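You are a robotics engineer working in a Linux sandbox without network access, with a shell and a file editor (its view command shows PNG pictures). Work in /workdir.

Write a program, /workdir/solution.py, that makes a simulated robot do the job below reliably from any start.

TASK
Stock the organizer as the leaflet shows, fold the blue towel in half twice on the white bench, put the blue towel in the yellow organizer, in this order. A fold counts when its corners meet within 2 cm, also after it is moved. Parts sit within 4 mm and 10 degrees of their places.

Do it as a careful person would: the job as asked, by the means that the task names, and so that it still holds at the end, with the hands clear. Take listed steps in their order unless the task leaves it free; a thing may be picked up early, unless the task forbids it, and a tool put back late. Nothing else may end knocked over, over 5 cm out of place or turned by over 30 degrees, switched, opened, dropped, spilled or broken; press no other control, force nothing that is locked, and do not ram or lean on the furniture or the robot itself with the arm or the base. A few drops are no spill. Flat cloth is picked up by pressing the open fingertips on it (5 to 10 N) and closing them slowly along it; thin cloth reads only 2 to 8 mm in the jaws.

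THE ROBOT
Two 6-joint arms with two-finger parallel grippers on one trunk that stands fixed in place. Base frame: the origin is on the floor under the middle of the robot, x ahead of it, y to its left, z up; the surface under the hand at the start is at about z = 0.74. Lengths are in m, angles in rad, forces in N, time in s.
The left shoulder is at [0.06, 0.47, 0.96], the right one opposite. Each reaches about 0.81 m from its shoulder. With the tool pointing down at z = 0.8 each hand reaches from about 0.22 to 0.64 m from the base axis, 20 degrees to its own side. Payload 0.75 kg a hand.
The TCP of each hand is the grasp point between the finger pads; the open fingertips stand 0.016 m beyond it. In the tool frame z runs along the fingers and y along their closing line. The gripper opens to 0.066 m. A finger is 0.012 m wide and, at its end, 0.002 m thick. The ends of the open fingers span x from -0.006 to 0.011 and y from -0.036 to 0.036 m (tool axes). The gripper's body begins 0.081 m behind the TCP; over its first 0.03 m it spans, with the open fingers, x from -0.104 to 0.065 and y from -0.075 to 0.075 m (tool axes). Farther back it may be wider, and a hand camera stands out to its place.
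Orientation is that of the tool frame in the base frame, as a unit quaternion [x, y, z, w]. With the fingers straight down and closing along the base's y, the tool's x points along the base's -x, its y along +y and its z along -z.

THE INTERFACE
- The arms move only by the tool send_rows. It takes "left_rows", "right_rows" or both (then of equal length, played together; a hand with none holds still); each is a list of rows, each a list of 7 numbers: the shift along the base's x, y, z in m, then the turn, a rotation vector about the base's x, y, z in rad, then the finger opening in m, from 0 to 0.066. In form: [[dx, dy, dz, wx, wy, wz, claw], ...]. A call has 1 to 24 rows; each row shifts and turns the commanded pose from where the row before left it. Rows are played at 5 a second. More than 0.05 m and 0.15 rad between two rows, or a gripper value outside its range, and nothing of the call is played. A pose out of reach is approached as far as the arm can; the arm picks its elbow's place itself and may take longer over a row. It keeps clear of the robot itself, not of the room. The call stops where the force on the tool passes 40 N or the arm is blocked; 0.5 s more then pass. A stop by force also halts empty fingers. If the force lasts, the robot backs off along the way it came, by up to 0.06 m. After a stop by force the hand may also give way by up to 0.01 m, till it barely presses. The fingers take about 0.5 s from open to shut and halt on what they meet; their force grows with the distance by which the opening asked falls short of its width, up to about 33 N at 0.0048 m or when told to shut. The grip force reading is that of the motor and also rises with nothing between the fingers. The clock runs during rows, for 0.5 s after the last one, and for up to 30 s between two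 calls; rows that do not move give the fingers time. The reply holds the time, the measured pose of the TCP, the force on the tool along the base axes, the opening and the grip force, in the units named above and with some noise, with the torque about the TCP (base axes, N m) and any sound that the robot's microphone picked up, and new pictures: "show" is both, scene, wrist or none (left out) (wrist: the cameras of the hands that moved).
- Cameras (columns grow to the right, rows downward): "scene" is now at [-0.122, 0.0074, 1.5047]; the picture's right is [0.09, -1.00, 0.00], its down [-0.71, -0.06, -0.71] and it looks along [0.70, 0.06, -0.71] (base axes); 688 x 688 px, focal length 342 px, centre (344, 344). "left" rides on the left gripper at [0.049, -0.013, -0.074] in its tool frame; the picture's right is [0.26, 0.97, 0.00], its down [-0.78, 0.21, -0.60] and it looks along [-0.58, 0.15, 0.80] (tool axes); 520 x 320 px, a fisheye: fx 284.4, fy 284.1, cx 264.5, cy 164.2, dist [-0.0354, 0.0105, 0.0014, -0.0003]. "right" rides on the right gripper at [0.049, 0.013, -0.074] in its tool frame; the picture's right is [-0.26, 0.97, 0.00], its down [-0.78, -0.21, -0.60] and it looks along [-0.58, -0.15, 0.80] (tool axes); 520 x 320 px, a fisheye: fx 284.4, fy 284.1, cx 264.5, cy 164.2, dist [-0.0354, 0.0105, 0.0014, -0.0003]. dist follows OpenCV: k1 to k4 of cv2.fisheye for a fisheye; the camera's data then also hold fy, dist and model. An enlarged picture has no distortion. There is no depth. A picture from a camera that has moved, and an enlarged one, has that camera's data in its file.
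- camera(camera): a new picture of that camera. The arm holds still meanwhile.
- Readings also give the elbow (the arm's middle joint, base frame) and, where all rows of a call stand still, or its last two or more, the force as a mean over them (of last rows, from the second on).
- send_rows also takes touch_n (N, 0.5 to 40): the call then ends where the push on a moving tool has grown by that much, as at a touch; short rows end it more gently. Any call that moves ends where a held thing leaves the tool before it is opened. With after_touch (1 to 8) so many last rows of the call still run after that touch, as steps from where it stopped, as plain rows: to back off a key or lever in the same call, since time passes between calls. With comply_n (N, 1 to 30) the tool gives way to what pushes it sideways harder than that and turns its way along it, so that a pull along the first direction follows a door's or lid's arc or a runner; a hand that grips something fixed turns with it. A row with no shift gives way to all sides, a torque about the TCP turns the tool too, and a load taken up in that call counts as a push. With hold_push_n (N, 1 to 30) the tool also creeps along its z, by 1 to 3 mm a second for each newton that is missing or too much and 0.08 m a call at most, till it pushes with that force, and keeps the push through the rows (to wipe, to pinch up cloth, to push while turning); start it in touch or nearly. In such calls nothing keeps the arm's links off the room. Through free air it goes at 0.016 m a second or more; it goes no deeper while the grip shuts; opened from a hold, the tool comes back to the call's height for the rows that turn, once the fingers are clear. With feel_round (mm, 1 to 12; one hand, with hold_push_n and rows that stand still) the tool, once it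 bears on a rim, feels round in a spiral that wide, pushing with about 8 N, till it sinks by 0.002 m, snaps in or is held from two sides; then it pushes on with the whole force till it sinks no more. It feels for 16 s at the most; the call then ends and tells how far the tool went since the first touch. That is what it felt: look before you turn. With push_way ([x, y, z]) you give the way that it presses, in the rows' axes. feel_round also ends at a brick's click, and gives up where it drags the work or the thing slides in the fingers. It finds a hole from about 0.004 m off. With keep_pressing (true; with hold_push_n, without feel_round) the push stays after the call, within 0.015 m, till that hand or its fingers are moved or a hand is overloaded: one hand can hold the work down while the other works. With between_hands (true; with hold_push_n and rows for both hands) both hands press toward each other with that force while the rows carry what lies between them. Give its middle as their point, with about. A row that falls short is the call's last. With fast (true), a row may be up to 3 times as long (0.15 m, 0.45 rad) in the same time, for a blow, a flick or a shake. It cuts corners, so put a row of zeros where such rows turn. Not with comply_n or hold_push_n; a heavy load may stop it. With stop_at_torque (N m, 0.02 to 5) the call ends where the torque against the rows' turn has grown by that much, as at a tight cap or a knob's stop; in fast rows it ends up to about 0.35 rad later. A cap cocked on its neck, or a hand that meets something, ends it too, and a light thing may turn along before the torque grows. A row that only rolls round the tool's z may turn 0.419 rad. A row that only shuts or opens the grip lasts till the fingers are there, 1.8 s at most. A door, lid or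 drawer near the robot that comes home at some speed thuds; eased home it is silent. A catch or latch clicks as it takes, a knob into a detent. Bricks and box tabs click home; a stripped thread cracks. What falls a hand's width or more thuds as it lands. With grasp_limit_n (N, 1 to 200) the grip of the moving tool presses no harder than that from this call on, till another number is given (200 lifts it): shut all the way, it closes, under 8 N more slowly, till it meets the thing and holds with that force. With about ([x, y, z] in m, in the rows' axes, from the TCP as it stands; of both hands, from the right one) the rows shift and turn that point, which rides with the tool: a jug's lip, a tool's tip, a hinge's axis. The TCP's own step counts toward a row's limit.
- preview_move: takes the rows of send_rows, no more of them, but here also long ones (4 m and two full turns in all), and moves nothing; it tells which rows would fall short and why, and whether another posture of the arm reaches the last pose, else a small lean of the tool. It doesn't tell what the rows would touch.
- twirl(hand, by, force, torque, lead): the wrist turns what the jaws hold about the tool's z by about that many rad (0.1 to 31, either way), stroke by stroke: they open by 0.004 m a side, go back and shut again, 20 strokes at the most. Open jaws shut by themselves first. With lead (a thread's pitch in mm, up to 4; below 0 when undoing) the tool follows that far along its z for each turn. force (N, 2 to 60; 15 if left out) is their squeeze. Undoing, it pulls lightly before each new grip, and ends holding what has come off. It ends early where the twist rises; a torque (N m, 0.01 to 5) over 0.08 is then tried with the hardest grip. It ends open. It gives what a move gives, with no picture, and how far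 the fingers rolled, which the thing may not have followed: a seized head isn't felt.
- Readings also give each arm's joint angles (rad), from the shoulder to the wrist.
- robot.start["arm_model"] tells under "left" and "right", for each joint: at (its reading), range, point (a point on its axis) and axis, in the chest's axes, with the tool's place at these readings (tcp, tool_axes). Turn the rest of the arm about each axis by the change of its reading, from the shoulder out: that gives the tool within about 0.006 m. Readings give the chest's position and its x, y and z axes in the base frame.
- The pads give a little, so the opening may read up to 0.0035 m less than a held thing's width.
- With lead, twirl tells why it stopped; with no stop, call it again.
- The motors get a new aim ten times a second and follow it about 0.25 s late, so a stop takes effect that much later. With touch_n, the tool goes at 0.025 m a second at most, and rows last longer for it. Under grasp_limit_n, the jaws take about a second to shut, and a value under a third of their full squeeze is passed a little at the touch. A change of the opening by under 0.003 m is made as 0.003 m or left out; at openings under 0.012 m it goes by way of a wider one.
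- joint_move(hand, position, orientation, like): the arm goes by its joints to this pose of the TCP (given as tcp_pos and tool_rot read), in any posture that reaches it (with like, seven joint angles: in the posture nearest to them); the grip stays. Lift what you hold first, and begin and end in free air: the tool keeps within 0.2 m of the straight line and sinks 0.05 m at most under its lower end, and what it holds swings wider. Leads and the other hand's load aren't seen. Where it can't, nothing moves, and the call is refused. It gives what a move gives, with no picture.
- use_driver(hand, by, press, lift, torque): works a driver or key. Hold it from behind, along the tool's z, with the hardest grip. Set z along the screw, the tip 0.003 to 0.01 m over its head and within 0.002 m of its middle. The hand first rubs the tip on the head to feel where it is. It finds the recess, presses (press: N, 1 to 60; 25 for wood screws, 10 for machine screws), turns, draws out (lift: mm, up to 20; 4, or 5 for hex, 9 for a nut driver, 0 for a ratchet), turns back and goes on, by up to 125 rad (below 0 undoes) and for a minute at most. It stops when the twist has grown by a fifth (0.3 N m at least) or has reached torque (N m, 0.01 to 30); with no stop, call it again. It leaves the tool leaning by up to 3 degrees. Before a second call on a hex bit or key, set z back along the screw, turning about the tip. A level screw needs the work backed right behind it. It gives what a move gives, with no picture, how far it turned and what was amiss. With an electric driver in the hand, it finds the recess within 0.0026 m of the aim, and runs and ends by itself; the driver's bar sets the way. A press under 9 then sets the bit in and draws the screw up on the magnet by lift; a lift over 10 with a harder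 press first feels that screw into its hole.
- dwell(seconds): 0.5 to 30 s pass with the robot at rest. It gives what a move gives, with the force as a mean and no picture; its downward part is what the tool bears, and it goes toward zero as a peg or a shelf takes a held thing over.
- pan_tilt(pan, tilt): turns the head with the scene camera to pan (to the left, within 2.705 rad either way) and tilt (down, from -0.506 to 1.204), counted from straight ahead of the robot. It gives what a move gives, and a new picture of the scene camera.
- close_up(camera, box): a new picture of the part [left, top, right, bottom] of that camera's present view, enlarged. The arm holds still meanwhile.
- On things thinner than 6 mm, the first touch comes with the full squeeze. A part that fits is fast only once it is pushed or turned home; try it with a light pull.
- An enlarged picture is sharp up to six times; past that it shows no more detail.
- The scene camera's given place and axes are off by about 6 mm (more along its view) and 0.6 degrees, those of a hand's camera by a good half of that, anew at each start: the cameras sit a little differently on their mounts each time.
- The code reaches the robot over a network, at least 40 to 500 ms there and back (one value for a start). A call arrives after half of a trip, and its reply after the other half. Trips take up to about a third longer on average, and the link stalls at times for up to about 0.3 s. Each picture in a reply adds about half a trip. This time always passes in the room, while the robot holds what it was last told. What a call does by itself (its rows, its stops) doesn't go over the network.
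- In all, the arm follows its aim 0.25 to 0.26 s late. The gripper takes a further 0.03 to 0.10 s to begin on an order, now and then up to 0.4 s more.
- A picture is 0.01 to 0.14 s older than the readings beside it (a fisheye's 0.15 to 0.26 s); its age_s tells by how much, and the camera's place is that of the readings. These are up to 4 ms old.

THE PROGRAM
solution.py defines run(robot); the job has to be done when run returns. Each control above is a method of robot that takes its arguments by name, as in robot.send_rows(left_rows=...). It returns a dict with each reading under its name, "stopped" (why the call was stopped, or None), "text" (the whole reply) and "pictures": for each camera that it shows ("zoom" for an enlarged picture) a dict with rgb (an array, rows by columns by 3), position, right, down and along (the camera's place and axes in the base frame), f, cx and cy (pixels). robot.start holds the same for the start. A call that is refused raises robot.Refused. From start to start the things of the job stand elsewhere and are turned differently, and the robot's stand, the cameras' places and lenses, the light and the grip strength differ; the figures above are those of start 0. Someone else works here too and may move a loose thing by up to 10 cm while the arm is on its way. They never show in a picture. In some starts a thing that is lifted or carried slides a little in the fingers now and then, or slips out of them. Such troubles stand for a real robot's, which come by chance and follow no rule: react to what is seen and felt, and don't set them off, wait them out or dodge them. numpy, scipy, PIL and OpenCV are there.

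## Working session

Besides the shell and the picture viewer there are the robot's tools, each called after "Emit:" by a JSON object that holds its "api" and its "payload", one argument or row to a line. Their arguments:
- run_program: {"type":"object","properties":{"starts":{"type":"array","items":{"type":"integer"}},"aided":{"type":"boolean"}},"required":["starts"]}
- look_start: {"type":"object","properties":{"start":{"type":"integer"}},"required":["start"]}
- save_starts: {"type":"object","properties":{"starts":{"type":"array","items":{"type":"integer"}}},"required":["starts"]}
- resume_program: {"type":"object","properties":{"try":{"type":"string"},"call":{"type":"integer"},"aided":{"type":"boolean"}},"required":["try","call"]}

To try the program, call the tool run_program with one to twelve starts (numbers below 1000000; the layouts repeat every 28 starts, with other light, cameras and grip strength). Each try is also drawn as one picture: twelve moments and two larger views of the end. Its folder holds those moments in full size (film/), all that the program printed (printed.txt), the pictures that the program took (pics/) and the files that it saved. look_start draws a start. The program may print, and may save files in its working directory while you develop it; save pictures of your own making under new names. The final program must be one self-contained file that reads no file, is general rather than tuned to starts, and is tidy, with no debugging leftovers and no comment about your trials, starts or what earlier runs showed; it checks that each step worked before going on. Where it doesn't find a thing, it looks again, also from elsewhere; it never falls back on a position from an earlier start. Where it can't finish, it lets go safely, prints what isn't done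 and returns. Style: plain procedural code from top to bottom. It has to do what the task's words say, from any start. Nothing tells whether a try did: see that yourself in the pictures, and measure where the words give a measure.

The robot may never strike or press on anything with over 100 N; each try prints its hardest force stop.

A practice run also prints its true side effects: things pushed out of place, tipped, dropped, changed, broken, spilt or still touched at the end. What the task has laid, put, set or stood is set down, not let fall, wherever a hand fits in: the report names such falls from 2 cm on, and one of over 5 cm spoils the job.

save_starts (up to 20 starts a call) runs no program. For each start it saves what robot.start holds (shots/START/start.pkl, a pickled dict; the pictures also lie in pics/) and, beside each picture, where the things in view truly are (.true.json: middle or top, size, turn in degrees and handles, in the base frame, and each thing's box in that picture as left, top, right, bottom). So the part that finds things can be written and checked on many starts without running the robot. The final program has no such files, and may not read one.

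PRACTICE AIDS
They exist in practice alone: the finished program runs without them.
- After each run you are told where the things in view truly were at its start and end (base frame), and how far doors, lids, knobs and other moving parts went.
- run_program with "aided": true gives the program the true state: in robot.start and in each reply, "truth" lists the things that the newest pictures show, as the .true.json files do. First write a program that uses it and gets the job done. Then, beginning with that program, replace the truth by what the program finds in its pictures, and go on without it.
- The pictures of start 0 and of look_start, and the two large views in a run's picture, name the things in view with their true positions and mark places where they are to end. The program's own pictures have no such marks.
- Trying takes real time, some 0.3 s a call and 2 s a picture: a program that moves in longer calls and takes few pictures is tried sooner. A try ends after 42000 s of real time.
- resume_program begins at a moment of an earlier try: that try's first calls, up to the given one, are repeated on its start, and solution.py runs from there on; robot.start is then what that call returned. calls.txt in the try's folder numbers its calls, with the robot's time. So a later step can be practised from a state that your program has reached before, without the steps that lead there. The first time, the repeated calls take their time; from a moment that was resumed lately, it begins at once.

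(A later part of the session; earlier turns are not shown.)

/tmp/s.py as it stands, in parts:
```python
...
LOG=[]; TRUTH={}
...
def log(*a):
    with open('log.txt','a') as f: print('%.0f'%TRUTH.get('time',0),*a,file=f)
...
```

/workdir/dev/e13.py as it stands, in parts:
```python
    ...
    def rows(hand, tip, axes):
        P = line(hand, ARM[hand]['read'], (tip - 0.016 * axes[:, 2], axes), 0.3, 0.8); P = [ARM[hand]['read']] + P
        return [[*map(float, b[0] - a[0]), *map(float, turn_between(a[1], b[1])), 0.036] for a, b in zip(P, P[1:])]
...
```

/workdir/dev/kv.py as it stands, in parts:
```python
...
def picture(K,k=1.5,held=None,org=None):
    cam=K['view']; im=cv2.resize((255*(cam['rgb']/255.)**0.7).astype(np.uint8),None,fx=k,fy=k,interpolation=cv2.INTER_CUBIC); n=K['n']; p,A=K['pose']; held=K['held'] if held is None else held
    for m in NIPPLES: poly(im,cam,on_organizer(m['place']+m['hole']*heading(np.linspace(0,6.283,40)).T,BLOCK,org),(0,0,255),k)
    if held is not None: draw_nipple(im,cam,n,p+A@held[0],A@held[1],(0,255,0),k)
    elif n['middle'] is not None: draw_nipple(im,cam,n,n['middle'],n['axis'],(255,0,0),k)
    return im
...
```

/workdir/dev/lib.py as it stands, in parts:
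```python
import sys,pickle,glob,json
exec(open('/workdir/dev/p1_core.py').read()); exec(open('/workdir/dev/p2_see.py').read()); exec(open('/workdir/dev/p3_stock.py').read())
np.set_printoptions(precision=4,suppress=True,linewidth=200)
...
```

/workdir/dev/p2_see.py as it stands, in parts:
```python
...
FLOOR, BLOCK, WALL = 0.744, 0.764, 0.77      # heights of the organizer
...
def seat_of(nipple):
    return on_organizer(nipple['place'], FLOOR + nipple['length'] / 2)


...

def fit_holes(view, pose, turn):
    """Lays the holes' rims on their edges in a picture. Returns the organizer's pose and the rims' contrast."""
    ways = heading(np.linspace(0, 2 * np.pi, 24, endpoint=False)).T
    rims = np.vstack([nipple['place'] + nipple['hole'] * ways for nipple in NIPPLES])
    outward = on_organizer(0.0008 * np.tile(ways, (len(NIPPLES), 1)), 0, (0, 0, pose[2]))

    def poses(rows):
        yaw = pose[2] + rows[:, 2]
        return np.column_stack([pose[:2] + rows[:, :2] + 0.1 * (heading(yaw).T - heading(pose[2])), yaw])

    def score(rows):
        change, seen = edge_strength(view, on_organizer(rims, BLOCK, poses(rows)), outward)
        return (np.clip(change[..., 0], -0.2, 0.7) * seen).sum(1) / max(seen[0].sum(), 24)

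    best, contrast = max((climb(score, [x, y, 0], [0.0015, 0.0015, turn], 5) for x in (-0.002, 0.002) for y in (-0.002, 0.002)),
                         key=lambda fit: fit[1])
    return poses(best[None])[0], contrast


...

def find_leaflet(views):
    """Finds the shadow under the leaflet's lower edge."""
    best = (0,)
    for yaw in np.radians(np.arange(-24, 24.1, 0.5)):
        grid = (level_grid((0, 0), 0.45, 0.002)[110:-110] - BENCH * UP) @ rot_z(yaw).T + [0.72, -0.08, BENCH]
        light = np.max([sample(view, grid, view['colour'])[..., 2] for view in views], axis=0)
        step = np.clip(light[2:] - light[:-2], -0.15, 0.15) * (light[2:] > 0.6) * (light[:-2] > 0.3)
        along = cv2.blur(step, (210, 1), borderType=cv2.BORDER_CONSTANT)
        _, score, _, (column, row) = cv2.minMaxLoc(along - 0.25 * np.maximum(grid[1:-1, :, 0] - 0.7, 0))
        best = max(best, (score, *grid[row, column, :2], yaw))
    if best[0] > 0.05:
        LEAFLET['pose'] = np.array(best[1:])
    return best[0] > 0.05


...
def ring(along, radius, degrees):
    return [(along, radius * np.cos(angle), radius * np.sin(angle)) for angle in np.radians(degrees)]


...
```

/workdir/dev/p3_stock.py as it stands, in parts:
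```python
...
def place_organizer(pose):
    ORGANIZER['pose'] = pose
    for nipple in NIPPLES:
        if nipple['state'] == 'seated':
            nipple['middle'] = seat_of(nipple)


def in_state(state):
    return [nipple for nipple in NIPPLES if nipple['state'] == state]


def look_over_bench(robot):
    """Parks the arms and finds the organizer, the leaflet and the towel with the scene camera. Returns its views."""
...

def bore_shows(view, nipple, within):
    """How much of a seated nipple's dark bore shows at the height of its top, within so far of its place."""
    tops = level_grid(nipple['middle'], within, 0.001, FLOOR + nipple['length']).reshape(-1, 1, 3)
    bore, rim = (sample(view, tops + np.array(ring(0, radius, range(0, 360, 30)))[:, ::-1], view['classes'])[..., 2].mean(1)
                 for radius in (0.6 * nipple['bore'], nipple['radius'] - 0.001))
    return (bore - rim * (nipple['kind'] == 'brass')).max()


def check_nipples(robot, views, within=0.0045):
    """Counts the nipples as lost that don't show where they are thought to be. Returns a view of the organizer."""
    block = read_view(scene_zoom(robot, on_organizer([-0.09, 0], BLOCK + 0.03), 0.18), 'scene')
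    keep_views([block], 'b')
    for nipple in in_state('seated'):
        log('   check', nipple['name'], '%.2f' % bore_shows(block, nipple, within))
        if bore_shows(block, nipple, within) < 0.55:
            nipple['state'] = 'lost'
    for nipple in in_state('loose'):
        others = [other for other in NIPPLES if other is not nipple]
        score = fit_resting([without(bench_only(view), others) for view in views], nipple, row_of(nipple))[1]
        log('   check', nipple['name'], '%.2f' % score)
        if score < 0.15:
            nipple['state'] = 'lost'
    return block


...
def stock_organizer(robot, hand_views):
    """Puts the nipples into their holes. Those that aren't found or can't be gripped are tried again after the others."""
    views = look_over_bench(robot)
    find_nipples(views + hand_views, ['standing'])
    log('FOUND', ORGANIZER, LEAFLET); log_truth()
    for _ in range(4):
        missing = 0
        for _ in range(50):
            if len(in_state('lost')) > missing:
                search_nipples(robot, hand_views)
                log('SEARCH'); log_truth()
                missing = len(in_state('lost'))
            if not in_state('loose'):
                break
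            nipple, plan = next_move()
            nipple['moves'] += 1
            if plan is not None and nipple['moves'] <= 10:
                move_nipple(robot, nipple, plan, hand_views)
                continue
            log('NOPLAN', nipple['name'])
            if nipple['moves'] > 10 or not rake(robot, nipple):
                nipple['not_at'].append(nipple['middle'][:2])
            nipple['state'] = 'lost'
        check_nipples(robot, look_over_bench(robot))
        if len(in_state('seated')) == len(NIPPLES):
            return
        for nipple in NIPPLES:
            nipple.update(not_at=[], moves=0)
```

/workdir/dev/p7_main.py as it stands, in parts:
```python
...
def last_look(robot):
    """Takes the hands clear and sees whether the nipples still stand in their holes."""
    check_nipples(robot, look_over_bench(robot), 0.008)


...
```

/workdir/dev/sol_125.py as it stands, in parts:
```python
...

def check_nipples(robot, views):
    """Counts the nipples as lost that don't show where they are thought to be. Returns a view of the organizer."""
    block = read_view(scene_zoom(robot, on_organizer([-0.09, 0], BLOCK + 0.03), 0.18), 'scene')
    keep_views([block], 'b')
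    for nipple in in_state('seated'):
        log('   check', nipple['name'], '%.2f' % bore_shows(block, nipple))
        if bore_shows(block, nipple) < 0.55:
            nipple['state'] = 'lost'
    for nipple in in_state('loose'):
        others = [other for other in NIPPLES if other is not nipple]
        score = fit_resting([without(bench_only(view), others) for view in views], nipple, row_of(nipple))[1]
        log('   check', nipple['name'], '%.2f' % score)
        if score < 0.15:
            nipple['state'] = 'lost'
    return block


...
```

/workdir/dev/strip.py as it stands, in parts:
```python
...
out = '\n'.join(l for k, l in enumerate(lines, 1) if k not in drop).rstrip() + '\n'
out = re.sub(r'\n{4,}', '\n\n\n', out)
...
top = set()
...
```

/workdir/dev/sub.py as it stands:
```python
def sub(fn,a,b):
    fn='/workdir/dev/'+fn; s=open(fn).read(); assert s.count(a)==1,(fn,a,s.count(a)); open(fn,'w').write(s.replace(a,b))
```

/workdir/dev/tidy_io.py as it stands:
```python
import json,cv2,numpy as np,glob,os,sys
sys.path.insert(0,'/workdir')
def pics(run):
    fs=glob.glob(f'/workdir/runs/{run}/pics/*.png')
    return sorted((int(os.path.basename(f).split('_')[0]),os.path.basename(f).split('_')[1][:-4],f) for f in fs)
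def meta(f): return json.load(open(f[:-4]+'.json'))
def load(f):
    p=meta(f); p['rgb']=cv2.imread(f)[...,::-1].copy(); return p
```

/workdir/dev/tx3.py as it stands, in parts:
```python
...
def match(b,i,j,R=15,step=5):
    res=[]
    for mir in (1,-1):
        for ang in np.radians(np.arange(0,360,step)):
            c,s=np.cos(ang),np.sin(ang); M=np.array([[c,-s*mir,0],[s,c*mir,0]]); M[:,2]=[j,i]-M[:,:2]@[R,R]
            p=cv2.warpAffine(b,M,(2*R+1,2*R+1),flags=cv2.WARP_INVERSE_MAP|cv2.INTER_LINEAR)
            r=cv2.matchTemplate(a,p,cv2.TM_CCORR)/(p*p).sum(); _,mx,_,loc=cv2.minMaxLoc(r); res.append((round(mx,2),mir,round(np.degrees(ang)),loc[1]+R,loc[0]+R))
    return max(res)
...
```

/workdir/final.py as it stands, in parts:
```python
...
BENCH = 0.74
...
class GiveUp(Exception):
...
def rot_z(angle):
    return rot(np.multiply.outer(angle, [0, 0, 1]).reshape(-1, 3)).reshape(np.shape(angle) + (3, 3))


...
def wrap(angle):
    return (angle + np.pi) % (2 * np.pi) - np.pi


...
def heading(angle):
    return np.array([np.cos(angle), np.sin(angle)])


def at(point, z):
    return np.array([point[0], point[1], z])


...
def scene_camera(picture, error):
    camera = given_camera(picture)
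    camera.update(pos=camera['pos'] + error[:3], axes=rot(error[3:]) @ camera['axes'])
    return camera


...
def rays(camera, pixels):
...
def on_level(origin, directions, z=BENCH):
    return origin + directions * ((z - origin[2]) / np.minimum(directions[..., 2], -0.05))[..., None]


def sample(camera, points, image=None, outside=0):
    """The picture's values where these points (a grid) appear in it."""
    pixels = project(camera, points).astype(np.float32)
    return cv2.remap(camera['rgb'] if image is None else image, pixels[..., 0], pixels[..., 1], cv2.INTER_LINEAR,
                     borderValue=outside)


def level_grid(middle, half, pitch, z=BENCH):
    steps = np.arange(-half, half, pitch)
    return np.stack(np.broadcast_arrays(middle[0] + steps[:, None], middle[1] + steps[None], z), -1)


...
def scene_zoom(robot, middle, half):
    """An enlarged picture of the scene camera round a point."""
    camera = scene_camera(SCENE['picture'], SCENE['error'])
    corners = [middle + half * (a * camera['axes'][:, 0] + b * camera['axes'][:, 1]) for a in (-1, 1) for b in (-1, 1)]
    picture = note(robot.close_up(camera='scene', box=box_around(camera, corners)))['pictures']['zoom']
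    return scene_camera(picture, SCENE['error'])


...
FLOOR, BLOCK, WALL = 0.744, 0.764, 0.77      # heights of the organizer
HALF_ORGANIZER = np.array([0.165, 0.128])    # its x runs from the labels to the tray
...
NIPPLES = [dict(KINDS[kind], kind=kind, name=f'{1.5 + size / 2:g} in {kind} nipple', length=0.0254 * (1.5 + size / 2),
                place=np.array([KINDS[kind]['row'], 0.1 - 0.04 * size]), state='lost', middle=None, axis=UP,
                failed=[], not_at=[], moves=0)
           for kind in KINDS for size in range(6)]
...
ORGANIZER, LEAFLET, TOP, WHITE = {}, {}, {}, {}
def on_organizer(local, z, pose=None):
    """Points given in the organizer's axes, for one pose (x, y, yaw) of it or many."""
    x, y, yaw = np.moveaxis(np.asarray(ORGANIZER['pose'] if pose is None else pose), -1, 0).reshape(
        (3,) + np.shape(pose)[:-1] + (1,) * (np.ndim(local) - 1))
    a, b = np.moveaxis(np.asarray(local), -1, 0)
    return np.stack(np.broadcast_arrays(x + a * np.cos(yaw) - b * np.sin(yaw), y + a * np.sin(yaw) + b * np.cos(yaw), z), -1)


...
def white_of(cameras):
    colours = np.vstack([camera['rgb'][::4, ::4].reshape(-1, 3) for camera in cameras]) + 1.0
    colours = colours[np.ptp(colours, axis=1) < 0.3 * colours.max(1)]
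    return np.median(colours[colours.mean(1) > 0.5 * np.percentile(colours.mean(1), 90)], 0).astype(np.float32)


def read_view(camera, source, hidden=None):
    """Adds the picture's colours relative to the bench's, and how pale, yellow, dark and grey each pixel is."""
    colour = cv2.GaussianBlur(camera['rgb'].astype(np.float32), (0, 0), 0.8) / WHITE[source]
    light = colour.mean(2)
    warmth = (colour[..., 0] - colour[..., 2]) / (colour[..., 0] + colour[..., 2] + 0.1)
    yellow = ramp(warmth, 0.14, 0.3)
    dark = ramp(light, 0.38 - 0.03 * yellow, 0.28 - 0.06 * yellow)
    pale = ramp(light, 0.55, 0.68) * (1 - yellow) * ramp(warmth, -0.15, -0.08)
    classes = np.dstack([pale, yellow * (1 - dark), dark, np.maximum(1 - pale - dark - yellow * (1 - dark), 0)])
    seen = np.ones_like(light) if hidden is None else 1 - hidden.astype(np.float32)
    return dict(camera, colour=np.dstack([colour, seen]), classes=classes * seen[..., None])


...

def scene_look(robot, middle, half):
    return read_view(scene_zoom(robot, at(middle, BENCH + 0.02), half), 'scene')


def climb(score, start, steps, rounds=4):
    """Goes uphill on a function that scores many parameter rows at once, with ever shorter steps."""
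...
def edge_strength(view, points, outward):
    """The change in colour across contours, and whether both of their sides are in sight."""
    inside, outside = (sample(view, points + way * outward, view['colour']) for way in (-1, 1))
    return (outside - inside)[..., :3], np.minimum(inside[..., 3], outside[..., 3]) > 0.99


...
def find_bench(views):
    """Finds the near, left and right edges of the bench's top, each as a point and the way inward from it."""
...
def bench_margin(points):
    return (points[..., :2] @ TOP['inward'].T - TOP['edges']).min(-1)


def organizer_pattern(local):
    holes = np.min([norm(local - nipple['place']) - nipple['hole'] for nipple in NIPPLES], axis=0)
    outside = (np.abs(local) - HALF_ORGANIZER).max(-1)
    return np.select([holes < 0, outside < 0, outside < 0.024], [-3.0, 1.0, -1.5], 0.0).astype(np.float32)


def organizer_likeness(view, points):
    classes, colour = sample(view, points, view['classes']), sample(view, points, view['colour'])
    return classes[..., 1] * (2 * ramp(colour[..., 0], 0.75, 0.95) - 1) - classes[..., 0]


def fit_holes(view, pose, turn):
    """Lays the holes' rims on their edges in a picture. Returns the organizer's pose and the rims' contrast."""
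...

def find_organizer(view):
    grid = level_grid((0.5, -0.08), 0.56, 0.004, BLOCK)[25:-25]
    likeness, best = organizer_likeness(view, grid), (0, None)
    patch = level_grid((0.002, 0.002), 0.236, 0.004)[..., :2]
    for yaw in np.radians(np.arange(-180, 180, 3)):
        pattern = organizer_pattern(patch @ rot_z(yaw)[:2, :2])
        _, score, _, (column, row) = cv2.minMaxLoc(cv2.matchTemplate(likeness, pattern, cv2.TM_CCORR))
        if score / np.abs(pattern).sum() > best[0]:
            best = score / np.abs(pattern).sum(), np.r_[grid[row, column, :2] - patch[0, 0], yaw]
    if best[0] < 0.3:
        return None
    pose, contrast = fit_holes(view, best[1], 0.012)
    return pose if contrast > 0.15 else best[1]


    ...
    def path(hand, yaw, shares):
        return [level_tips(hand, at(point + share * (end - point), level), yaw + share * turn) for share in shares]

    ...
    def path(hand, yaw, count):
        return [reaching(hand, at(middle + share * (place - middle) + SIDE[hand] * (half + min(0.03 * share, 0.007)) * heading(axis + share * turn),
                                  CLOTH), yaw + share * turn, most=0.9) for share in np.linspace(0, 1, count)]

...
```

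View /workdir/view/b.png

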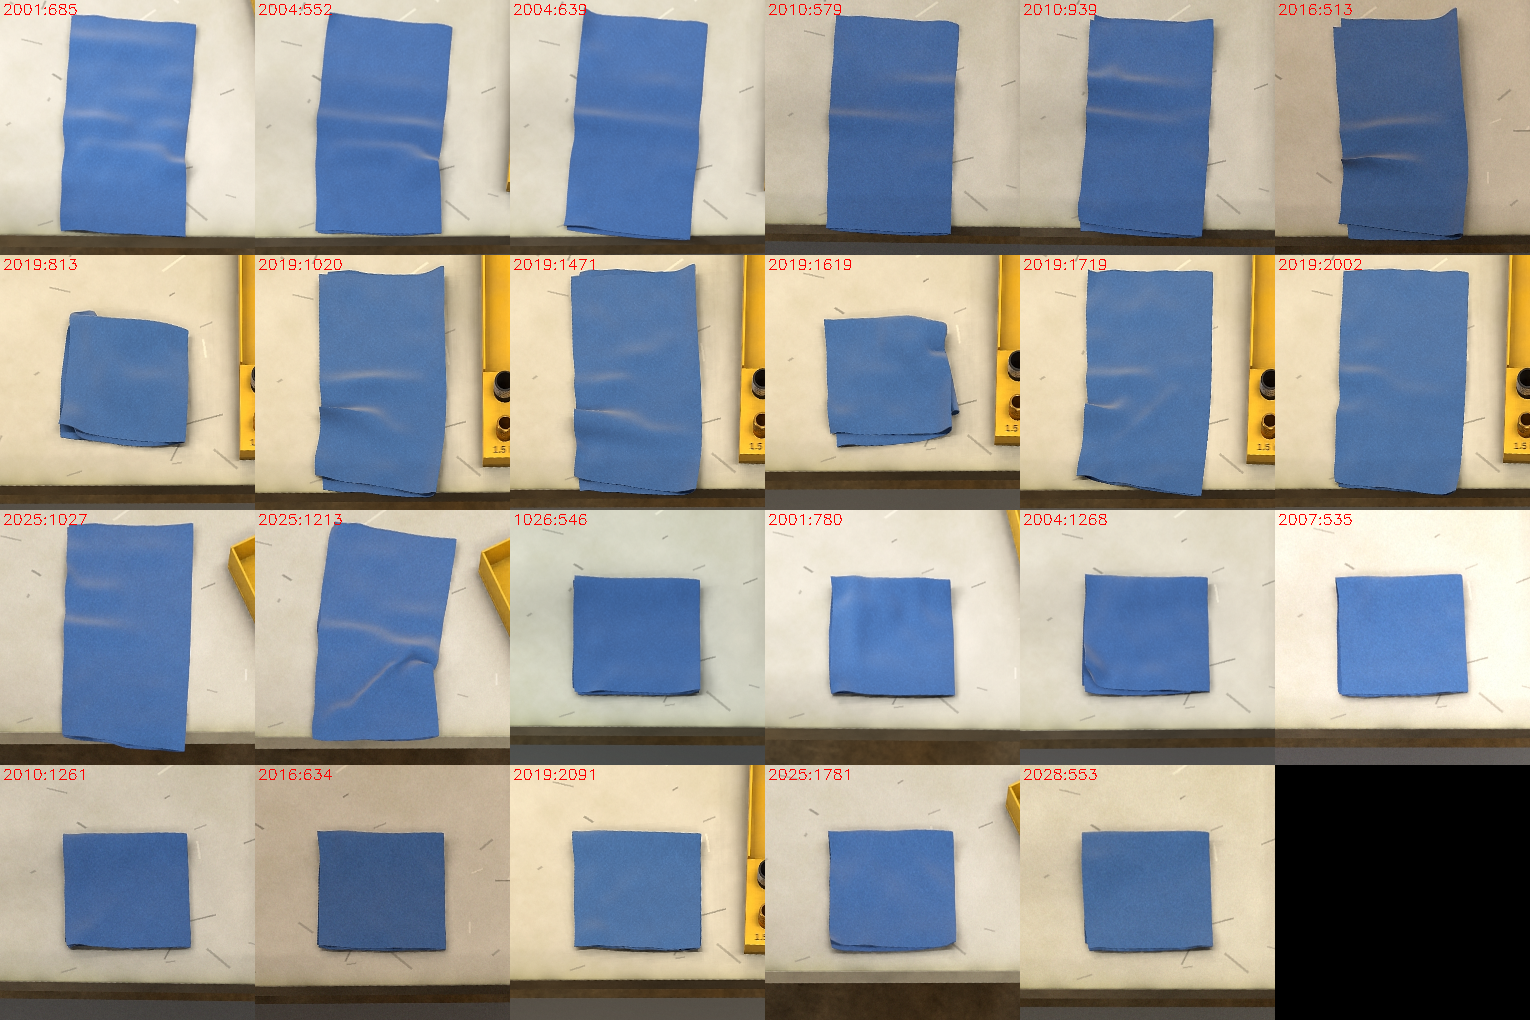

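View /workdir/view/a.png

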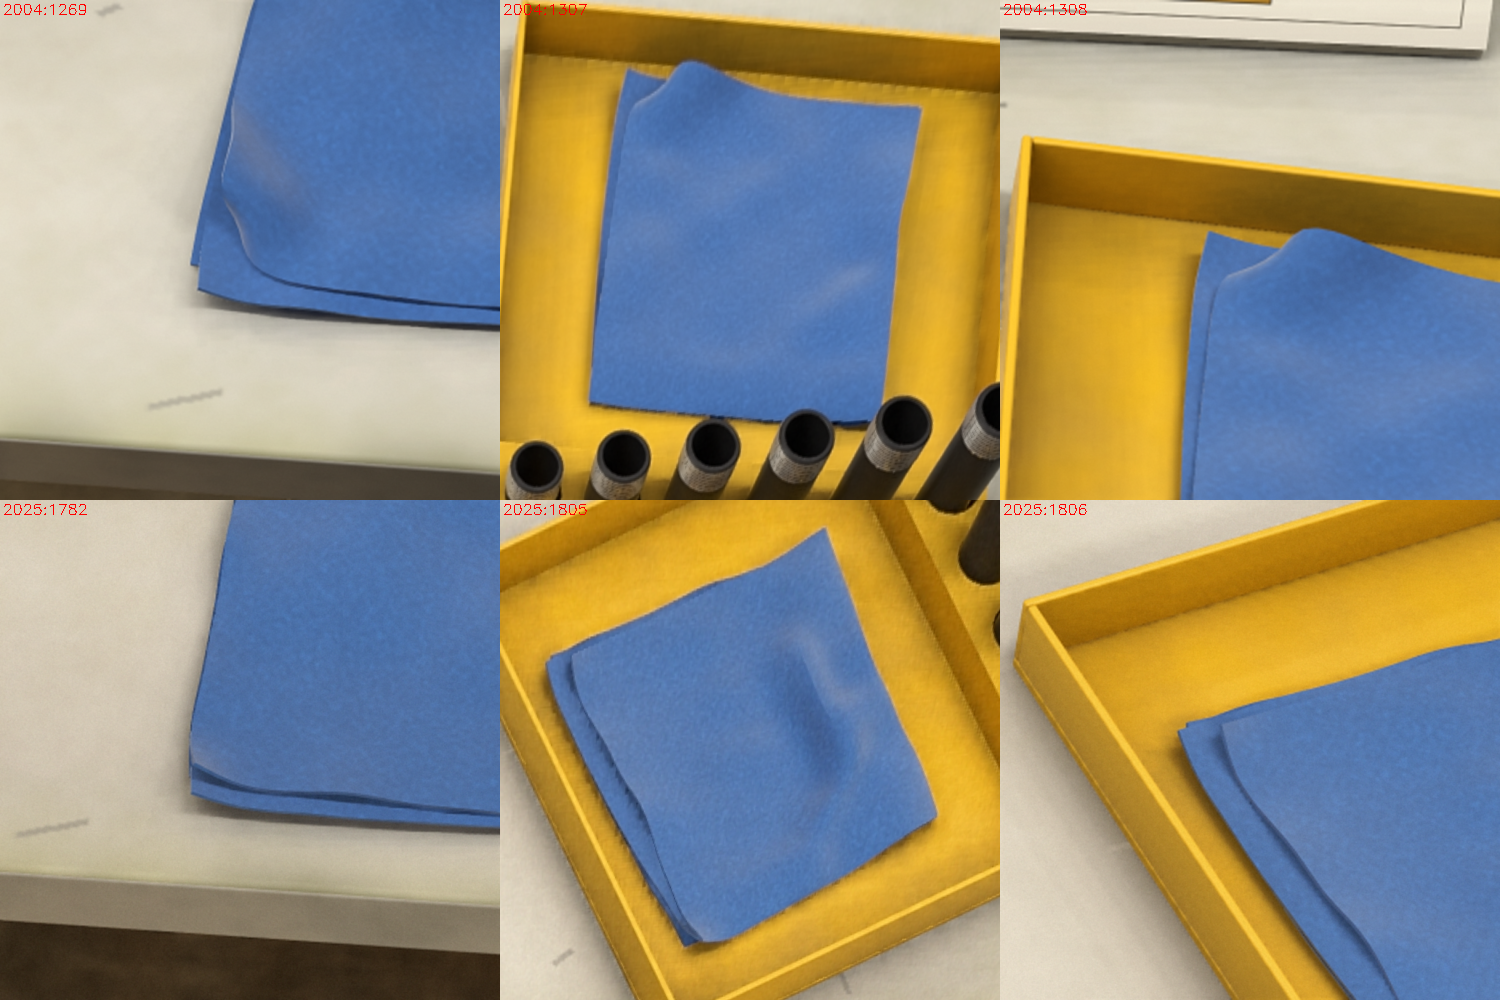

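```bash
cd /workdir; mkdir -p dev/v129; cp dev/p[0-7]_*.py dev/v129/; grep -n "read_view\|WHITE\[" dev/p[0-7]_*.py; cd dev; PYTHONPATH=. python3 - <<'EOF'
from sub import sub
sub('p2_see.py', '''def read_view(camera, source, hidden=None):
    """Adds the picture's colours relative to the bench's, and how pale, yellow, dark and grey each pixel is."""
    colour = cv2.GaussianBlur(camera['rgb'].astype(np.float32), (0, 0), 0.8) / WHITE[source]
''', '''def read_view(camera, source, hidden=None, exposure=1.0):
    """Adds the picture's colours relative to the bench's, and how pale, yellow, dark and grey each pixel is."""
    colour = cv2.GaussianBlur(camera['rgb'].astype(np.float32), (0, 0), 0.8) / (exposure * WHITE[source])
''')
sub('p2_see.py', '''def scene_look(robot, middle, half):
    return read_view(scene_zoom(robot, at(middle, BENCH + 0.02), half), 'scene')
''', '''def exposure_of(camera):
    """How much brighter than usual the bench is in a picture of the scene camera."""
    grid = level_grid((0.42, 0), 0.6, 0.01)[40:-35]
    colours = (sample(camera, grid) / WHITE['scene'])[bench_margin(grid) > 0.02]
    lights = colours[(np.ptp(colours, axis=1) < 0.12) & (colours.min(1) > 0.6)].mean(1)
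    return float(np.median(lights)) if len(lights) > 50 else 1.0


def scene_look(robot, middle, half, height=0.02):
    camera = scene_zoom(robot, at(middle, BENCH + height), half)
    return read_view(camera, 'scene', exposure=exposure_of(camera))
''')
sub('p2_see.py', '''def find_organizer(view):
    grid''', '''def fit_outline(view, pose):
    """Lays the organizer's outline on its edges in a picture. Returns its pose."""
    corners = HALF_ORGANIZER * [[1, -1], [1, 1], [-1, 1], [-1, -1]]
    rim = np.vstack([np.linspace(start, end, 34)[2:-2] for start, end in zip(corners, np.roll(corners, -1, 0))])
    outward = on_organizer(np.repeat(heading(np.arange(4) * np.pi / 2).T, len(rim) // 4, axis=0), 0, (0, 0, pose[2]))
    facing = ((view['pos'] - on_organizer(rim, BENCH, pose)) * outward).sum(1) > 0
    heights = np.where(facing, BENCH, np.where(rim[:, 0] < -0.055, BLOCK, WALL))

    def score(poses):
        change, seen = edge_strength(view, on_organizer(rim, heights, poses), margin * outward)
        return (np.clip(change[..., 2], 0, 0.4) * seen).sum(1) / np.maximum(seen.sum(1), 40)

    for margin in (0.01, 0.004, 0.0015):
        pose = climb(score, pose, margin * np.array([0.5, 0.5, 3]), 3)[0]
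    return pose


def find_organizer(view):
    grid''')
sub('p2_see.py', "    return pose if contrast > 0.15 else best[1]\n", "    return pose if contrast > 0.15 else fit_outline(view, best[1])\n")
sub('p3_stock.py', "block = read_view(scene_zoom(robot, on_organizer([-0.09, 0], BLOCK + 0.03), 0.18), 'scene')", "block = scene_look(robot, on_organizer([-0.09, 0], 0), 0.18, 0.054)")
EOF
cd ..; python3 dev/strip.py; sed -n '/^def at(/,/^def /p' final.py
cat > dev/org_t.py <<'EOF'
import sys; sys.path.insert(0,'/workdir/dev')
from tidy_io import *
import final as S, sol_129 as O, time
np.set_printoptions(precision=2,suppress=True,linewidth=200)
def setup(run):
    P=pics(run); Z={n:f for n,k,f in P if k=='zoom'}
    cams=[S.scene_camera(load(Z[n]),np.zeros(6)) for n in sorted(Z)[:3]]
    S.WHITE['scene']=O.WHITE['scene']=S.white_of(cams)
    S.find_bench([S.read_view(c,'scene') for c in cams]); O.TOP.update(S.TOP)
    return Z
def view(f):
    c=S.scene_camera(load(f),np.zeros(6)); return S.read_view(c,'scene',exposure=S.exposure_of(c)),S.exposure_of(c)
def coarse(view):
    grid = S.level_grid((0.5, -0.08), 0.56, 0.004, S.BLOCK)[25:-25]
    likeness=S.organizer_likeness(view, grid); out=[]
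    patch = S.level_grid((0.002, 0.002), 0.236, 0.004)[..., :2]
    for k,yaw in enumerate(np.radians(np.arange(-180, 180, 3))):
        if k not in PAT: PAT[k]=S.organizer_pattern(patch @ S.rot_z(yaw)[:2, :2])
        pattern=PAT[k]
        _, score, _, (column, row) = cv2.minMaxLoc(cv2.matchTemplate(likeness, pattern, cv2.TM_CCORR))
        out.append((score / np.abs(pattern).sum(), *(grid[row, column, :2] - patch[0, 0]), yaw))
    return np.array(out)
PAT={}
if __name__=='__main__':
  for run in ['128_start1026']+['129_start%d'%s for s in range(2001,2029,3)]:
    Z=setup(run); ref=meta(Z[sorted(Z)[3]])
    ns=[n for n in sorted(Z) if abs(meta(Z[n])['cx']-ref['cx'])<1 and abs(meta(Z[n])['f']-ref['f'])<1]
    print(run)
    for n in ns[:1]+(ns[2:3] if '2013' in run else ns[-2:-1])+ns[-1:]:
        v,e=view(Z[n]); c=coarse(v); b=c[c[:,0].argmax()]
        other=c[np.abs(S.wrap(c[:,3]-b[3]))>0.8][:,0].max()
        ph,con=S.fit_holes(v,b[1:],0.012); po=S.fit_outline(v,b[1:])
        for x in S.NIPPLES: x['state']='seated'
        S.place_organizer(po)
        print('  ',n,'exp %.2f score %.2f other %.2f'%(e,b[0],other),'outline',(po*1000).round(1),'coarse',((b[1:]-po)*1000).round(),'holes %.2f'%con,((ph-po)*1000).round(1),'bores %.2f'%np.mean([S.bore_shows(v,x,0.001) for x in S.NIPPLES[:6]]))
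EOF
time python3 dev/org_t.py
```

```text
dev/p2_see.py:73:def read_view(camera, source, hidden=None):
dev/p2_see.py:75:    colour = cv2.GaussianBlur(camera['rgb'].astype(np.float32), (0, 0), 0.8) / WHITE[source]
dev/p2_see.py:101:    return read_view(hand_view(robot, hand), hand, covered(ARM[hand]['camera'], finger_hulls(ARM[hand]['width']), 2))
dev/p2_see.py:120:    return read_view(scene_zoom(robot, at(middle, BENCH + 0.02), half), 'scene')
dev/p3_stock.py:280:    block = read_view(scene_zoom(robot, on_organizer([-0.09, 0], BLOCK + 0.03), 0.18), 'scene')
dev/p5_towel.py:147:    balanced = patch * (WHITE['scene'].mean() / WHITE['scene']) ** 0.8
dev/p7_main.py:11:    find_bench([read_view(camera, 'scene') for camera in SCENE['bench']])
dev/p7_main.py:13:    return [read_view(camera, 'right', fingers) for camera in cameras['right']]
unused: []
2860 lines; 15 over 140
def at(point, z):
    return np.array([point[0], point[1], z])


def tool(yaw, tilt=0.0):
128_start1026
   47 exp 1.03 score 0.73 other 0.53 outline [463.7  -1.7 226.3] coarse [ -2.  -0. -17.] holes 0.45 [-2.4 -1.4 -4.1] bores -0.00
   361 exp 1.04 score 0.56 other 0.47 outline [462.8  -2.7 232.7] coarse [ -1.   1. -23.] holes 0.13 [-2.1 -1.3 -6.7] bores 0.84
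   591 exp 1.06 score 0.35 other 0.28 outline [471.6 -14.3 213.2] coarse [-6. -4. -4.] holes 0.14 [-2.3 -1.2 -6.8] bores 0.83
129_start2001
   47 exp 1.02 score 0.70 other 0.55 outline [539.6  53.4  91.2] coarse [ 2.  5. 13.] holes 0.29 [1.8 2.  8.2] bores 0.01
   524 exp 1.02 score 0.57 other 0.47 outline [538.9  52.   99.8] coarse [7. 2. 5.] holes 0.08 [1.9 1.6 7.9] bores 0.97
   837 exp 1.03 score 0.36 other 0.29 outline [548.8  45.6  87.1] coarse [ 5.  4. 18.] holes 0.08 [2.5 1.6 2.6] bores 0.78
129_start2004
   48 exp 1.03 score 0.72 other 0.53 outline [ 462.1  -36.7 -143.6] coarse [ -0.  -1. -14.] holes 0.40 [-2.6  1.2  1.5] bores 0.03
   391 exp 1.03 score 0.57 other 0.47 outline [ 457.8  -38.7 -136.5] coarse [  4.   1. -21.] holes 0.10 [1.1 0.4 1.9] bores 0.99
   1336 exp 1.06 score 0.36 other 0.28 outline [ 474.4  -39.1 -155.2] coarse [-4.  1. -2.] holes 0.10 [-2.7  1.1  1.9] bores 0.75
129_start2007
   47 exp 0.91 score 0.73 other 0.48 outline [471.3 -29.  367.3] coarse [-1. -1. -1.] holes 0.31 [-3.3 -1.3 -3. ] bores -0.00
   403 exp 0.91 score 0.56 other 0.48 outline [471.  -29.2 368. ] coarse [-5.  7. -2.] holes 0.13 [-3.5 -1.2 -4.5] bores 0.37
   575 exp 0.91 score 0.37 other 0.28 outline [480.9 -23.1 307.8] coarse [-7.  9.  6.] holes 0.14 [-3.4 -1.2 -4.1] bores 0.53
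129_start2010
   47 exp 1.02 score 0.77 other 0.57 outline [452.1 -25.5 -87.5] coarse [ -6.  -5. -17.] holes 0.32 [-4.7 -2.8 -9. ] bores 0.00
   466 exp 1.04 score 0.61 other 0.46 outline [439.9 -25.4 -91.2] coarse [ 10.  -5. -13.] holes 0.08 [ 6.8 -4.7 -9. ] bores 0.04
   1310 exp 1.08 score 0.37 other 0.30 outline [460.8 -25.  -97.2] coarse [-3. -1. -7.] holes 0.09 [-5.4 -2.7 -5.2] bores 0.11
129_start2013
   47 exp 0.93 score 0.68 other 0.46 outline [ 534.5 -136.7 -172.8] coarse [-1.  3. 16.] holes 0.39 [-2.1  1.3  1.5] bores 0.02
   404 exp 0.92 score 0.49 other 0.42 outline [ 534.6 -137.7 -173.6] coarse [-1. 12. 17.] holes 0.11 [-2.4  1.9  4.5] bores 0.32
   3243 exp 0.92 score 0.48 other 0.42 outline [554.  -72.4 -53.1] coarse [ 0. -2.  1.] holes 0.11 [-2.1  1.4 -1.5] bores 0.25
129_start2016
   46 exp 1.02 score 0.73 other 0.53 outline [461.3  32.9 158.2] coarse [-3.  1. -1.] holes 0.49 [-2.2 -0.5 -0.4] bores 0.01
   385 exp 1.05 score 0.56 other 0.47 outline [460.9  32.6 159. ] coarse [ 1.  1. -2.] holes 0.14 [-2.2 -0.4  0.4] bores 0.91
   699 exp 1.05 score 0.36 other 0.29 outline [476.1  20.4 138. ] coarse [-2.  2. 19.] holes 0.16 [-2.3 -0.8 -1.9] bores 0.88
129_start2019
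   47 exp 1.02 score 0.73 other 0.51 outline [ 457.1   25.6 -115.6] coarse [-3.  0. 11.] holes 0.40 [-2.7  0.9  3.4] bores 0.03
   601 exp 1.03 score 0.56 other 0.49 outline [ 456.4   25.4 -111.5] coarse [-2.  1.  7.] holes 0.11 [-2.9  0.9  4.5] bores 0.42
   2144 exp 1.03 score 0.37 other 0.30 outline [ 465.6   25.1 -114.8] coarse [-4.  1. 10.] holes 0.14 [-2.9  1.1  2.6] bores 0.60
129_start2022
   46 exp 0.99 score 0.70 other 0.52 outline [ 564.9   15.3 1657.1] coarse [ 1. -5. 18.] holes 0.21 [ 2.6 -6.3 -0.4] bores 0.01
   481 exp 1.00 score 0.56 other 0.52 outline [ 564.8   14.8 1654.1] coarse [-3. -9. 21.] holes 0.07 [ 0.4 -5.4  5.6] bores 0.11
   4740 exp 1.00 score 0.53 other 0.51 outline [ 584.6   -1.1 1532.3] coarse [  1. -13. -14.] holes 0.08 [-0.  -4.8  0.4] bores 0.11
129_start2025
   46 exp 1.02 score 0.75 other 0.51 outline [ 560.9   -1.8 1253.6] coarse [ 1. -0.  3.] holes 0.33 [-0.6 -1.7 -0.8] bores -0.00
   532 exp 1.03 score 0.56 other 0.52 outline [ 559.7   -2.1 1255.5] coarse [2. 0. 1.] holes 0.10 [-0.4 -2.5 -4.1] bores 0.92
   1824 exp 1.03 score 0.30 other 0.27 outline [ 582.9  -22.  1243.1] coarse [-1.  0. 13.] holes 0.10 [-0.1 -3.  -5.3] bores 0.73
129_start2028
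   47 exp 1.01 score 0.76 other 0.52 outline [465.8 -73.6 -95.3] coarse [-4. -0. -9.] holes 0.38 [-3.2  0.4  0.4] bores -0.01
   368 exp 1.02 score 0.57 other 0.48 outline [465.4 -73.8 -93.8] coarse [  1.  -0. -11.] holes 0.11 [-2.9  0.6  0.4] bores 0.27
   603 exp 1.04 score 0.37 other 0.28 outline [ 474.9  -72.7 -110. ] coarse [-1. -1.  5.] holes 0.11 [-3.   0.5  0.7] bores 0.57
real	0m8.085s
user	0m7.968s
sys	0m0.215s
```

```bash
cd /workdir/dev; PYTHONPATH=. python3 - <<'EOF'
from sub import sub
s=open('p2_see.py').read()
a=s.index('def fit_outline'); b=s.index('def find_leaflet')
s=s[:a]+'''def bore_shows(view, nipple, tops):
    """How much of a nipple's dark bore shows, for each of these places of its top."""
    bore, rim = (sample(view, tops[:, None] + np.array(ring(0, radius, range(0, 360, 30)))[:, ::-1], view['classes'])[..., 2].mean(1)
                 for radius in (0.6 * nipple['bore'], nipple['radius'] - 0.001))
    return bore - rim * (nipple['kind'] == 'brass')


def fit_bores(view, pose):
    """Lays the seated nipples' tops on their bores in a picture. Returns the organizer's pose and how much of them shows."""
    shifts = np.arange(-0.016, 0.0161, 0.002)
    poses = about_block(pose, np.array(np.meshgrid(shifts, shifts, np.arange(-0.08, 0.081, 0.016))).reshape(3, -1).T)
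    shown = np.mean([bore_shows(view, nipple, on_organizer(nipple['place'], FLOOR + nipple['length'], poses))
                     for nipple in in_state('seated')], axis=0)
    return poses[shown > shown.max() - 0.04].mean(0), shown.max()


def find_organizer(view):
    """The organizer's pose, or None: roughly by its colour, then by its holes or by the nipples that stand in them."""
    grid = level_grid((0.5, -0.08), 0.56, 0.004, BLOCK)[25:-25]
    likeness, matches = organizer_likeness(view, grid), []
    patch = level_grid((0.002, 0.002), 0.236, 0.004)[..., :2]
    for yaw in np.radians(np.arange(-180, 180, 3)):
        pattern = organizer_pattern(patch @ rot_z(yaw)[:2, :2])
        _, score, _, (column, row) = cv2.minMaxLoc(cv2.matchTemplate(likeness, pattern, cv2.TM_CCORR))
        matches.append((score / np.abs(pattern).sum(), *(grid[row, column, :2] - patch[0, 0]), yaw))
    score, *rough = max(matches)
    if len(in_state('seated')) < 4:
        pose, contrast = fit_holes(view, np.array(rough), 0.012)
        return None if score < 0.3 else pose if contrast > 0.15 else np.array(rough)
    best = (0.45, None)
    for yaw in rough[2] + np.arange(4) * np.pi / 2:
        score, *rough = max(match for match in matches if abs(wrap(match[3] - yaw)) < 0.3)
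        pose, shown = fit_bores(view, np.array(rough))
        best = max(best, (score + 0.3 * shown, pose), key=lambda fit: fit[0])
    return best[1]


'''+s[b:]
open('p2_see.py','w').write(s)
sub('p2_see.py','''def fit_holes(view, pose, turn):''','''def about_block(pose, rows):
    """The organizer's pose, shifted and turned about the middle of its holes by each of these rows."""
    yaw = pose[2] + rows[:, 2]
    return np.column_stack([pose[:2] + rows[:, :2] + 0.1 * (heading(yaw).T - heading(pose[2])), yaw])


def fit_holes(view, pose, turn):''')
sub('p2_see.py','''    def poses(rows):
        yaw = pose[2] + rows[:, 2]
        return np.column_stack([pose[:2] + rows[:, :2] + 0.1 * (heading(yaw).T - heading(pose[2])), yaw])

''','')
sub('p2_see.py','on_organizer(rims, BLOCK, poses(rows))','on_organizer(rims, BLOCK, about_block(pose, rows))')
sub('p2_see.py','return poses(best[None])[0], contrast','return about_block(pose, best[None])[0], contrast')
s=open('p3_stock.py').read()
a=s.index('def bore_shows'); b=s.index('def check_nipples')
s=s[:a]+'''def in_its_hole(view, nipple):
    """Whether the nipple's bore shows over its hole, at the height of its top."""
    tops = level_grid(seat_of(nipple), 0.0045, 0.001, FLOOR + nipple['length']).reshape(-1, 3)
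    return bore_shows(view, nipple, tops).max() > 0.55


'''+s[b:]
open('p3_stock.py','w').write(s)
sub('p3_stock.py','def check_nipples(robot, views, within=0.0045):','def check_nipples(robot, views):')
sub('p3_stock.py','''        log('   check', nipple['name'], '%.2f' % bore_shows(block, nipple, within))
        if bore_shows(block, nipple, within) < 0.55:
''','''        if not in_its_hole(block, nipple):
''')
sub('p7_main.py','check_nipples(robot, look_over_bench(robot), 0.008)','check_nipples(robot, look_over_bench(robot))')
EOF
cd ..; python3 dev/strip.py; cat > dev/org_t2.py <<'EOF'
import sys; sys.path.insert(0,'/workdir/dev')
from org_t import *
fb=S.fit_bores; LOG=[]
def fit_bores(v,p):
    r=fb(v,p); LOG.append(r[1]); return r
S.fit_bores=fit_bores
for x in S.NIPPLES: x['state']='seated'
first={1026:357,2001:520,2004:387,2007:399,2010:462,2013:404,2016:381,2019:597,2022:477,2025:528,2028:364}
for run in ['128_start1026']+['129_start%d'%s for s in range(2001,2029,3)]:
    Z=setup(run); ref=meta(Z[sorted(Z)[3]]); f0=first[int(run[-4:])]
    ns=[]
    for n in sorted(Z):
        if (f0<=n<f0+32 or n>max(Z)-32) and meta(Z[n])['f']<1300:
            c=S.scene_camera(load(Z[n]),np.zeros(6)); mid=S.on_level(c['pos'],S.rays(c,np.array([344.,344])))
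            if mid[1]<0.1 and not (abs(mid[0]-0.38)<0.04 and mid[1]<-0.38): ns.append(n)
    print(run)
    for n in ns[:4]+ns[4:][-4:]:
        v,e=view(Z[n]); LOG.clear(); p=S.find_organizer(v)
        if p is None: print('  ',n,None,np.array(LOG)); continue
        S.place_organizer(p)
        txt=''
        if n+3 in Z and meta(Z[n+3])['f']>1500 and abs(meta(Z[n])['cx']-ref['cx'])<1:
            b=view(Z[n+3])[0]; txt=np.array([S.bore_shows(b,x,S.level_grid(S.seat_of(x),0.0045,0.001,S.FLOOR+x['length']).reshape(-1,3)).max() for x in S.NIPPLES]).min().round(2),((fb(b,p)[0]-p)*1000).round(1)
        print('  ',n,(p*1000).round(1),np.array(LOG),*txt)
EOF
time python3 dev/org_t2.py
```

```text
unused: []
2865 lines; 15 over 140
128_start1026
   357 [460.3  -5.7 220.9] [0.99 0.17 0.04 0.08] 0.97 [-0. -0.  0.]
   361 [460.3  -5.7 220.9] [0.99 0.17 0.04 0.08]
   369 [473.9 -61.4 171. ] [0.97 0.16 0.06 0.04]
   374 [ 487.  -170.4  -24. ] [0.96 0.16 0.07 0.05]
   578 [ 489.7 -178.2  -26.8] [0.97 0.17 0.06 0.04]
   583 [478.3 -60.5 196.6] [0.97 0.17 0.08 0.04]
   588 [469.1 -15.8 215.8] [0.97 0.17 0.07 0.03]
   591 [469.1 -15.8 215.8] [0.97 0.17 0.06 0.03] 0.99 [-0.1 -0.1  5.3]
129_start2001
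   520 [539.4  51.5  99.4] [0.97 0.12 0.02 0.06] 0.99 [-0.1  0.8  8. ]
   524 [539.4  51.5  99.4] [0.97 0.07 0.02 0.06]
   531 [ 558.1 -124.4   28.4] [0.96 0.17 0.07 0.04]
   537 [ 562.2 -179.5   83.4] [0.95 0.17 0.07 0.03]
   823 [ 562.1 -135.6   88.7] [0.96 0.17 0.04 0.03]
   829 [558.5 -69.9  73.7] [0.97 0.17 0.05 0.05]
   834 [550.1  47.2  96.7] [0.99 0.08 0.06 0.05]
   837 [550.1  47.2  96.7] [0.99 0.16 0.06 0.06] 0.97 [-0.1  0.8  8. ]
129_start2004
   387 [ 458.2  -39.4 -141.1] [0.98 0.17 0.09 0.04] 0.93 [0. 0. 0.]
   391 [ 458.2  -39.4 -141.1] [0.98 0.17 0.09 0.04]
   399 [ 455.9  -61.7 -115.4] [0.99 0.04 0.07 0.04]
   404 [ 449.7 -148.3  -87.6] [0.93 0.17 0.02 0.03]
   1323 [ 464.4  -83.1 -154.4] [0.96 0.07 0.05 0.05]
   1328 [ 466.1  -74.1 -151.7] [0.98 0.06 0.05 0.05]
   1333 [ 472.2  -37.4 -141.1] [0.97 0.07 0.05 0.05]
   1336 [ 472.2  -37.4 -141.1] [0.97 0.17 0.05 0.05] 0.95 [-0.1 -0.8 -8. ]
129_start2007
   399 [466.5 -31.5 371.9] [1.   0.1  0.02 0.01] 1.0 [-0.5 -0.   0. ]
   403 [466.5 -31.5 371.9] [1.   0.1  0.02 0.01]
   410 [ 494.2 -112.8  201.4] [1.   0.11 0.06 0.  ]
   416 [ 510.1 -212.4   28.4] [0.99 0.12 0.02 0.01]
   566 [ 498.  -107.   157.1] [0.99 0.16 0.06 0.01]
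   572 [475.8 -24.2 319.5] [0.99 0.16 0.03 0.01]
   575 [476.4 -24.1 318.2] [0.98 0.16 0.03 0.  ]
   578 [476.6 -23.8 320.6] [0.98 0.15 0.01 0.  ]
129_start2010
   462 [446.1 -30.2 -96.7] [0.95 0.18 0.09 0.04] 1.0 [-0.  0. -0.]
   466 [446.1 -30.2 -96.7] [0.95 0.18 0.1  0.04]
   474 [ 435.  -228.4  -24. ] [0.92 0.17 0.02 0.01]
   475 [ 434.6 -228.7  -26.7] [0.93 0.17 0.02 0.01]
   1296 [ 441.8 -146.4  -76.4] [0.97 0.18 0.02 0.03]
   1301 [447.1 -97.2 -96.7] [0.96 0.17 0.04 0.02]
   1307 [455.6 -27.7 -96.7] [0.96 0.16 0.05 0.03]
   1310 [455.4 -26.9 -94.1] [0.96 0.18 0.05 0.03] 0.99 [0.1 0.8 8. ]
129_start2013
   404 [ 529.8 -136.7 -169.1] [0.99 0.13 0.07 0.02] 1.0 [-0.  0.  0.]
   408 [ 529.8 -136.5 -169.9] [0.99 0.13 0.07 0.02] 1.0 [-0.  0.  0.]
   418 [ 529.8 -136.5 -169.9] [0.99 0.13 0.07 0.02] 1.0 [-0.  0.  0.]
   428 [ 529.8 -136.7 -169.1] [0.99 0.13 0.07 0.02] 1.0 [-0.  0.  0.]
   3235 [ 529.5 -245.6 -185.4] [0.57 0.08 0.01 0.02]
   3240 [550.  -70.9 -50.6] [0.57 0.11 0.08 0.08]
   3243 [550.  -70.9 -50.6] [0.58 0.08 0.07 0.08] 0.0 [  2.7  -1.6 -20.8]
129_start2016
   381 [458.4  31.4 161.1] [0.97 0.17 0.04 0.02] 0.99 [ 0.1 -0.8 -8. ]
   385 [457.9  31.9 162.4] [0.97 0.17 0.02 0.02]
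   393 [478.1 -94.5  91.9] [0.97 0.16 0.05 0.02]
   398 [ 483.2 -134.4   80.7] [0.97 0.16 0.04 0.01]
   686 [485.5 -92.1  83.4] [0.99 0.17 0.06 0.03]
   691 [478.3  -9.4 135.7] [0.98 0.17 0.06 0.02]
   696 [474.1  20.1 151.7] [0.99 0.18 0.02 0.03]
   699 [474.1  20.1 151.7] [0.98 0.18 0.02 0.03] 0.99 [ 0.1 -0.8 -8. ]
129_start2019
   597 [ 451.9   25.2 -112.7] [0.98 0.13 0.02 0.02] 0.97 [0.1 0.8 8. ]
   601 [ 451.9   25.2 -112.7] [0.98 0.13 0.02 0.02]
   608 [ 451.3   15.5 -110.1] [0.98 0.16 0.02 0.03]
   613 [446.9 -66.5 -94. ] [0.96 0.17 0.04 0.02]
   2131 [ 445.8 -103.3  -79. ] [0.98 0.17 0.06 0.03]
   2136 [ 457.3  -14.5 -110.1] [0.97 0.17 0.02 0.03]
   2141 [ 462.    26.  -104.7] [1.   0.13 0.02 0.02]
   2144 [ 462.    26.  -104.7] [0.99 0.14 0.02 0.02] 0.97 [0.1 0.8 8. ]
129_start2022
   477 [ 566.8    7.4 1659.5] [0.88 0.08 0.05 0.09] 1.0 [ 1.1  0.  -3.2]
   481 [ 567.3    7.5 1657.7] [0.88 0.08 0.05 0.09]
   488 [ 595.3 -203.8 1845.7] [0.07 0.   0.08 0.38]
   489 [ 589.6 -226.4 1857.3] [0.07 0.   0.08 0.68]
   4727 [ 588.9  -12.  1521.6] [0.94 0.12 0.07 0.08]
   4732 [ 589.2   -8.  1526.4] [0.95 0.12 0.06 0.09]
   4737 [ 589.2   -8.  1526.4] [0.95 0.12 0.07 0.09]
   4740 [ 588.3   -8.  1529.1] [0.95 0.12 0.07 0.09] 1.0 [ 0.8 -0.  -8. ]
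129_start2025
   528 [ 557.4   -4.6 1256.6] [1.   0.13 0.07 0.03] 1.0 [-0.9 -0.3  2.7]
   532 [ 557.4   -4.6 1256.6] [1.   0.13 0.07 0.03]
   541 [ 509.1 -155.4 1652. ] [1.   0.08 0.   0.1 ]
   546 [ 508.1 -248.8 1848.6] [1.   0.1  0.   0.11]
   1811 [ 514.5 -258.9 1848.6] [1.   0.1  0.   0.11]
   1816 [ 522.7 -169.  1611.2] [0.96 0.06 0.01 0.15]
   1821 [ 582.1  -25.6 1244.6] [0.97 0.16 0.   0.11]
   1824 [ 582.3  -25.8 1240.6] [0.97 0.17 0.01 0.03] 1.0 [-0.7 -0.3  3.2]
129_start2028
   364 [460.1 -74.3 -94.1] [0.99 0.16 0.05 0.03] 1.0 [-0.  -1.1 -3.2]
   368 [460.1 -74.3 -94.1] [0.99 0.16 0.05 0.03]
   376 [459.7 -98.  -92.4] [0.99 0.16 0.04 0.04]
   381 [ 457.4 -172.6  -52.4] [0.98 0.16 0.02 0.02]
   589 [ 461.9 -157.6  -68.4] [0.99 0.16 0.02 0.03]
   594 [ 465.8 -121.3  -91.4] [0.98 0.18 0.04 0.03]
   599 [471.7 -71.8 -95.1] [0.98 0.17 0.06 0.03]
   603 [471.7 -71.8 -95.1] [0.98 0.28 0.06 0.04] 1.0 [-0.  0. -0.]
real	1m14.087s
user	1m13.200s
sys	0m0.368s
```

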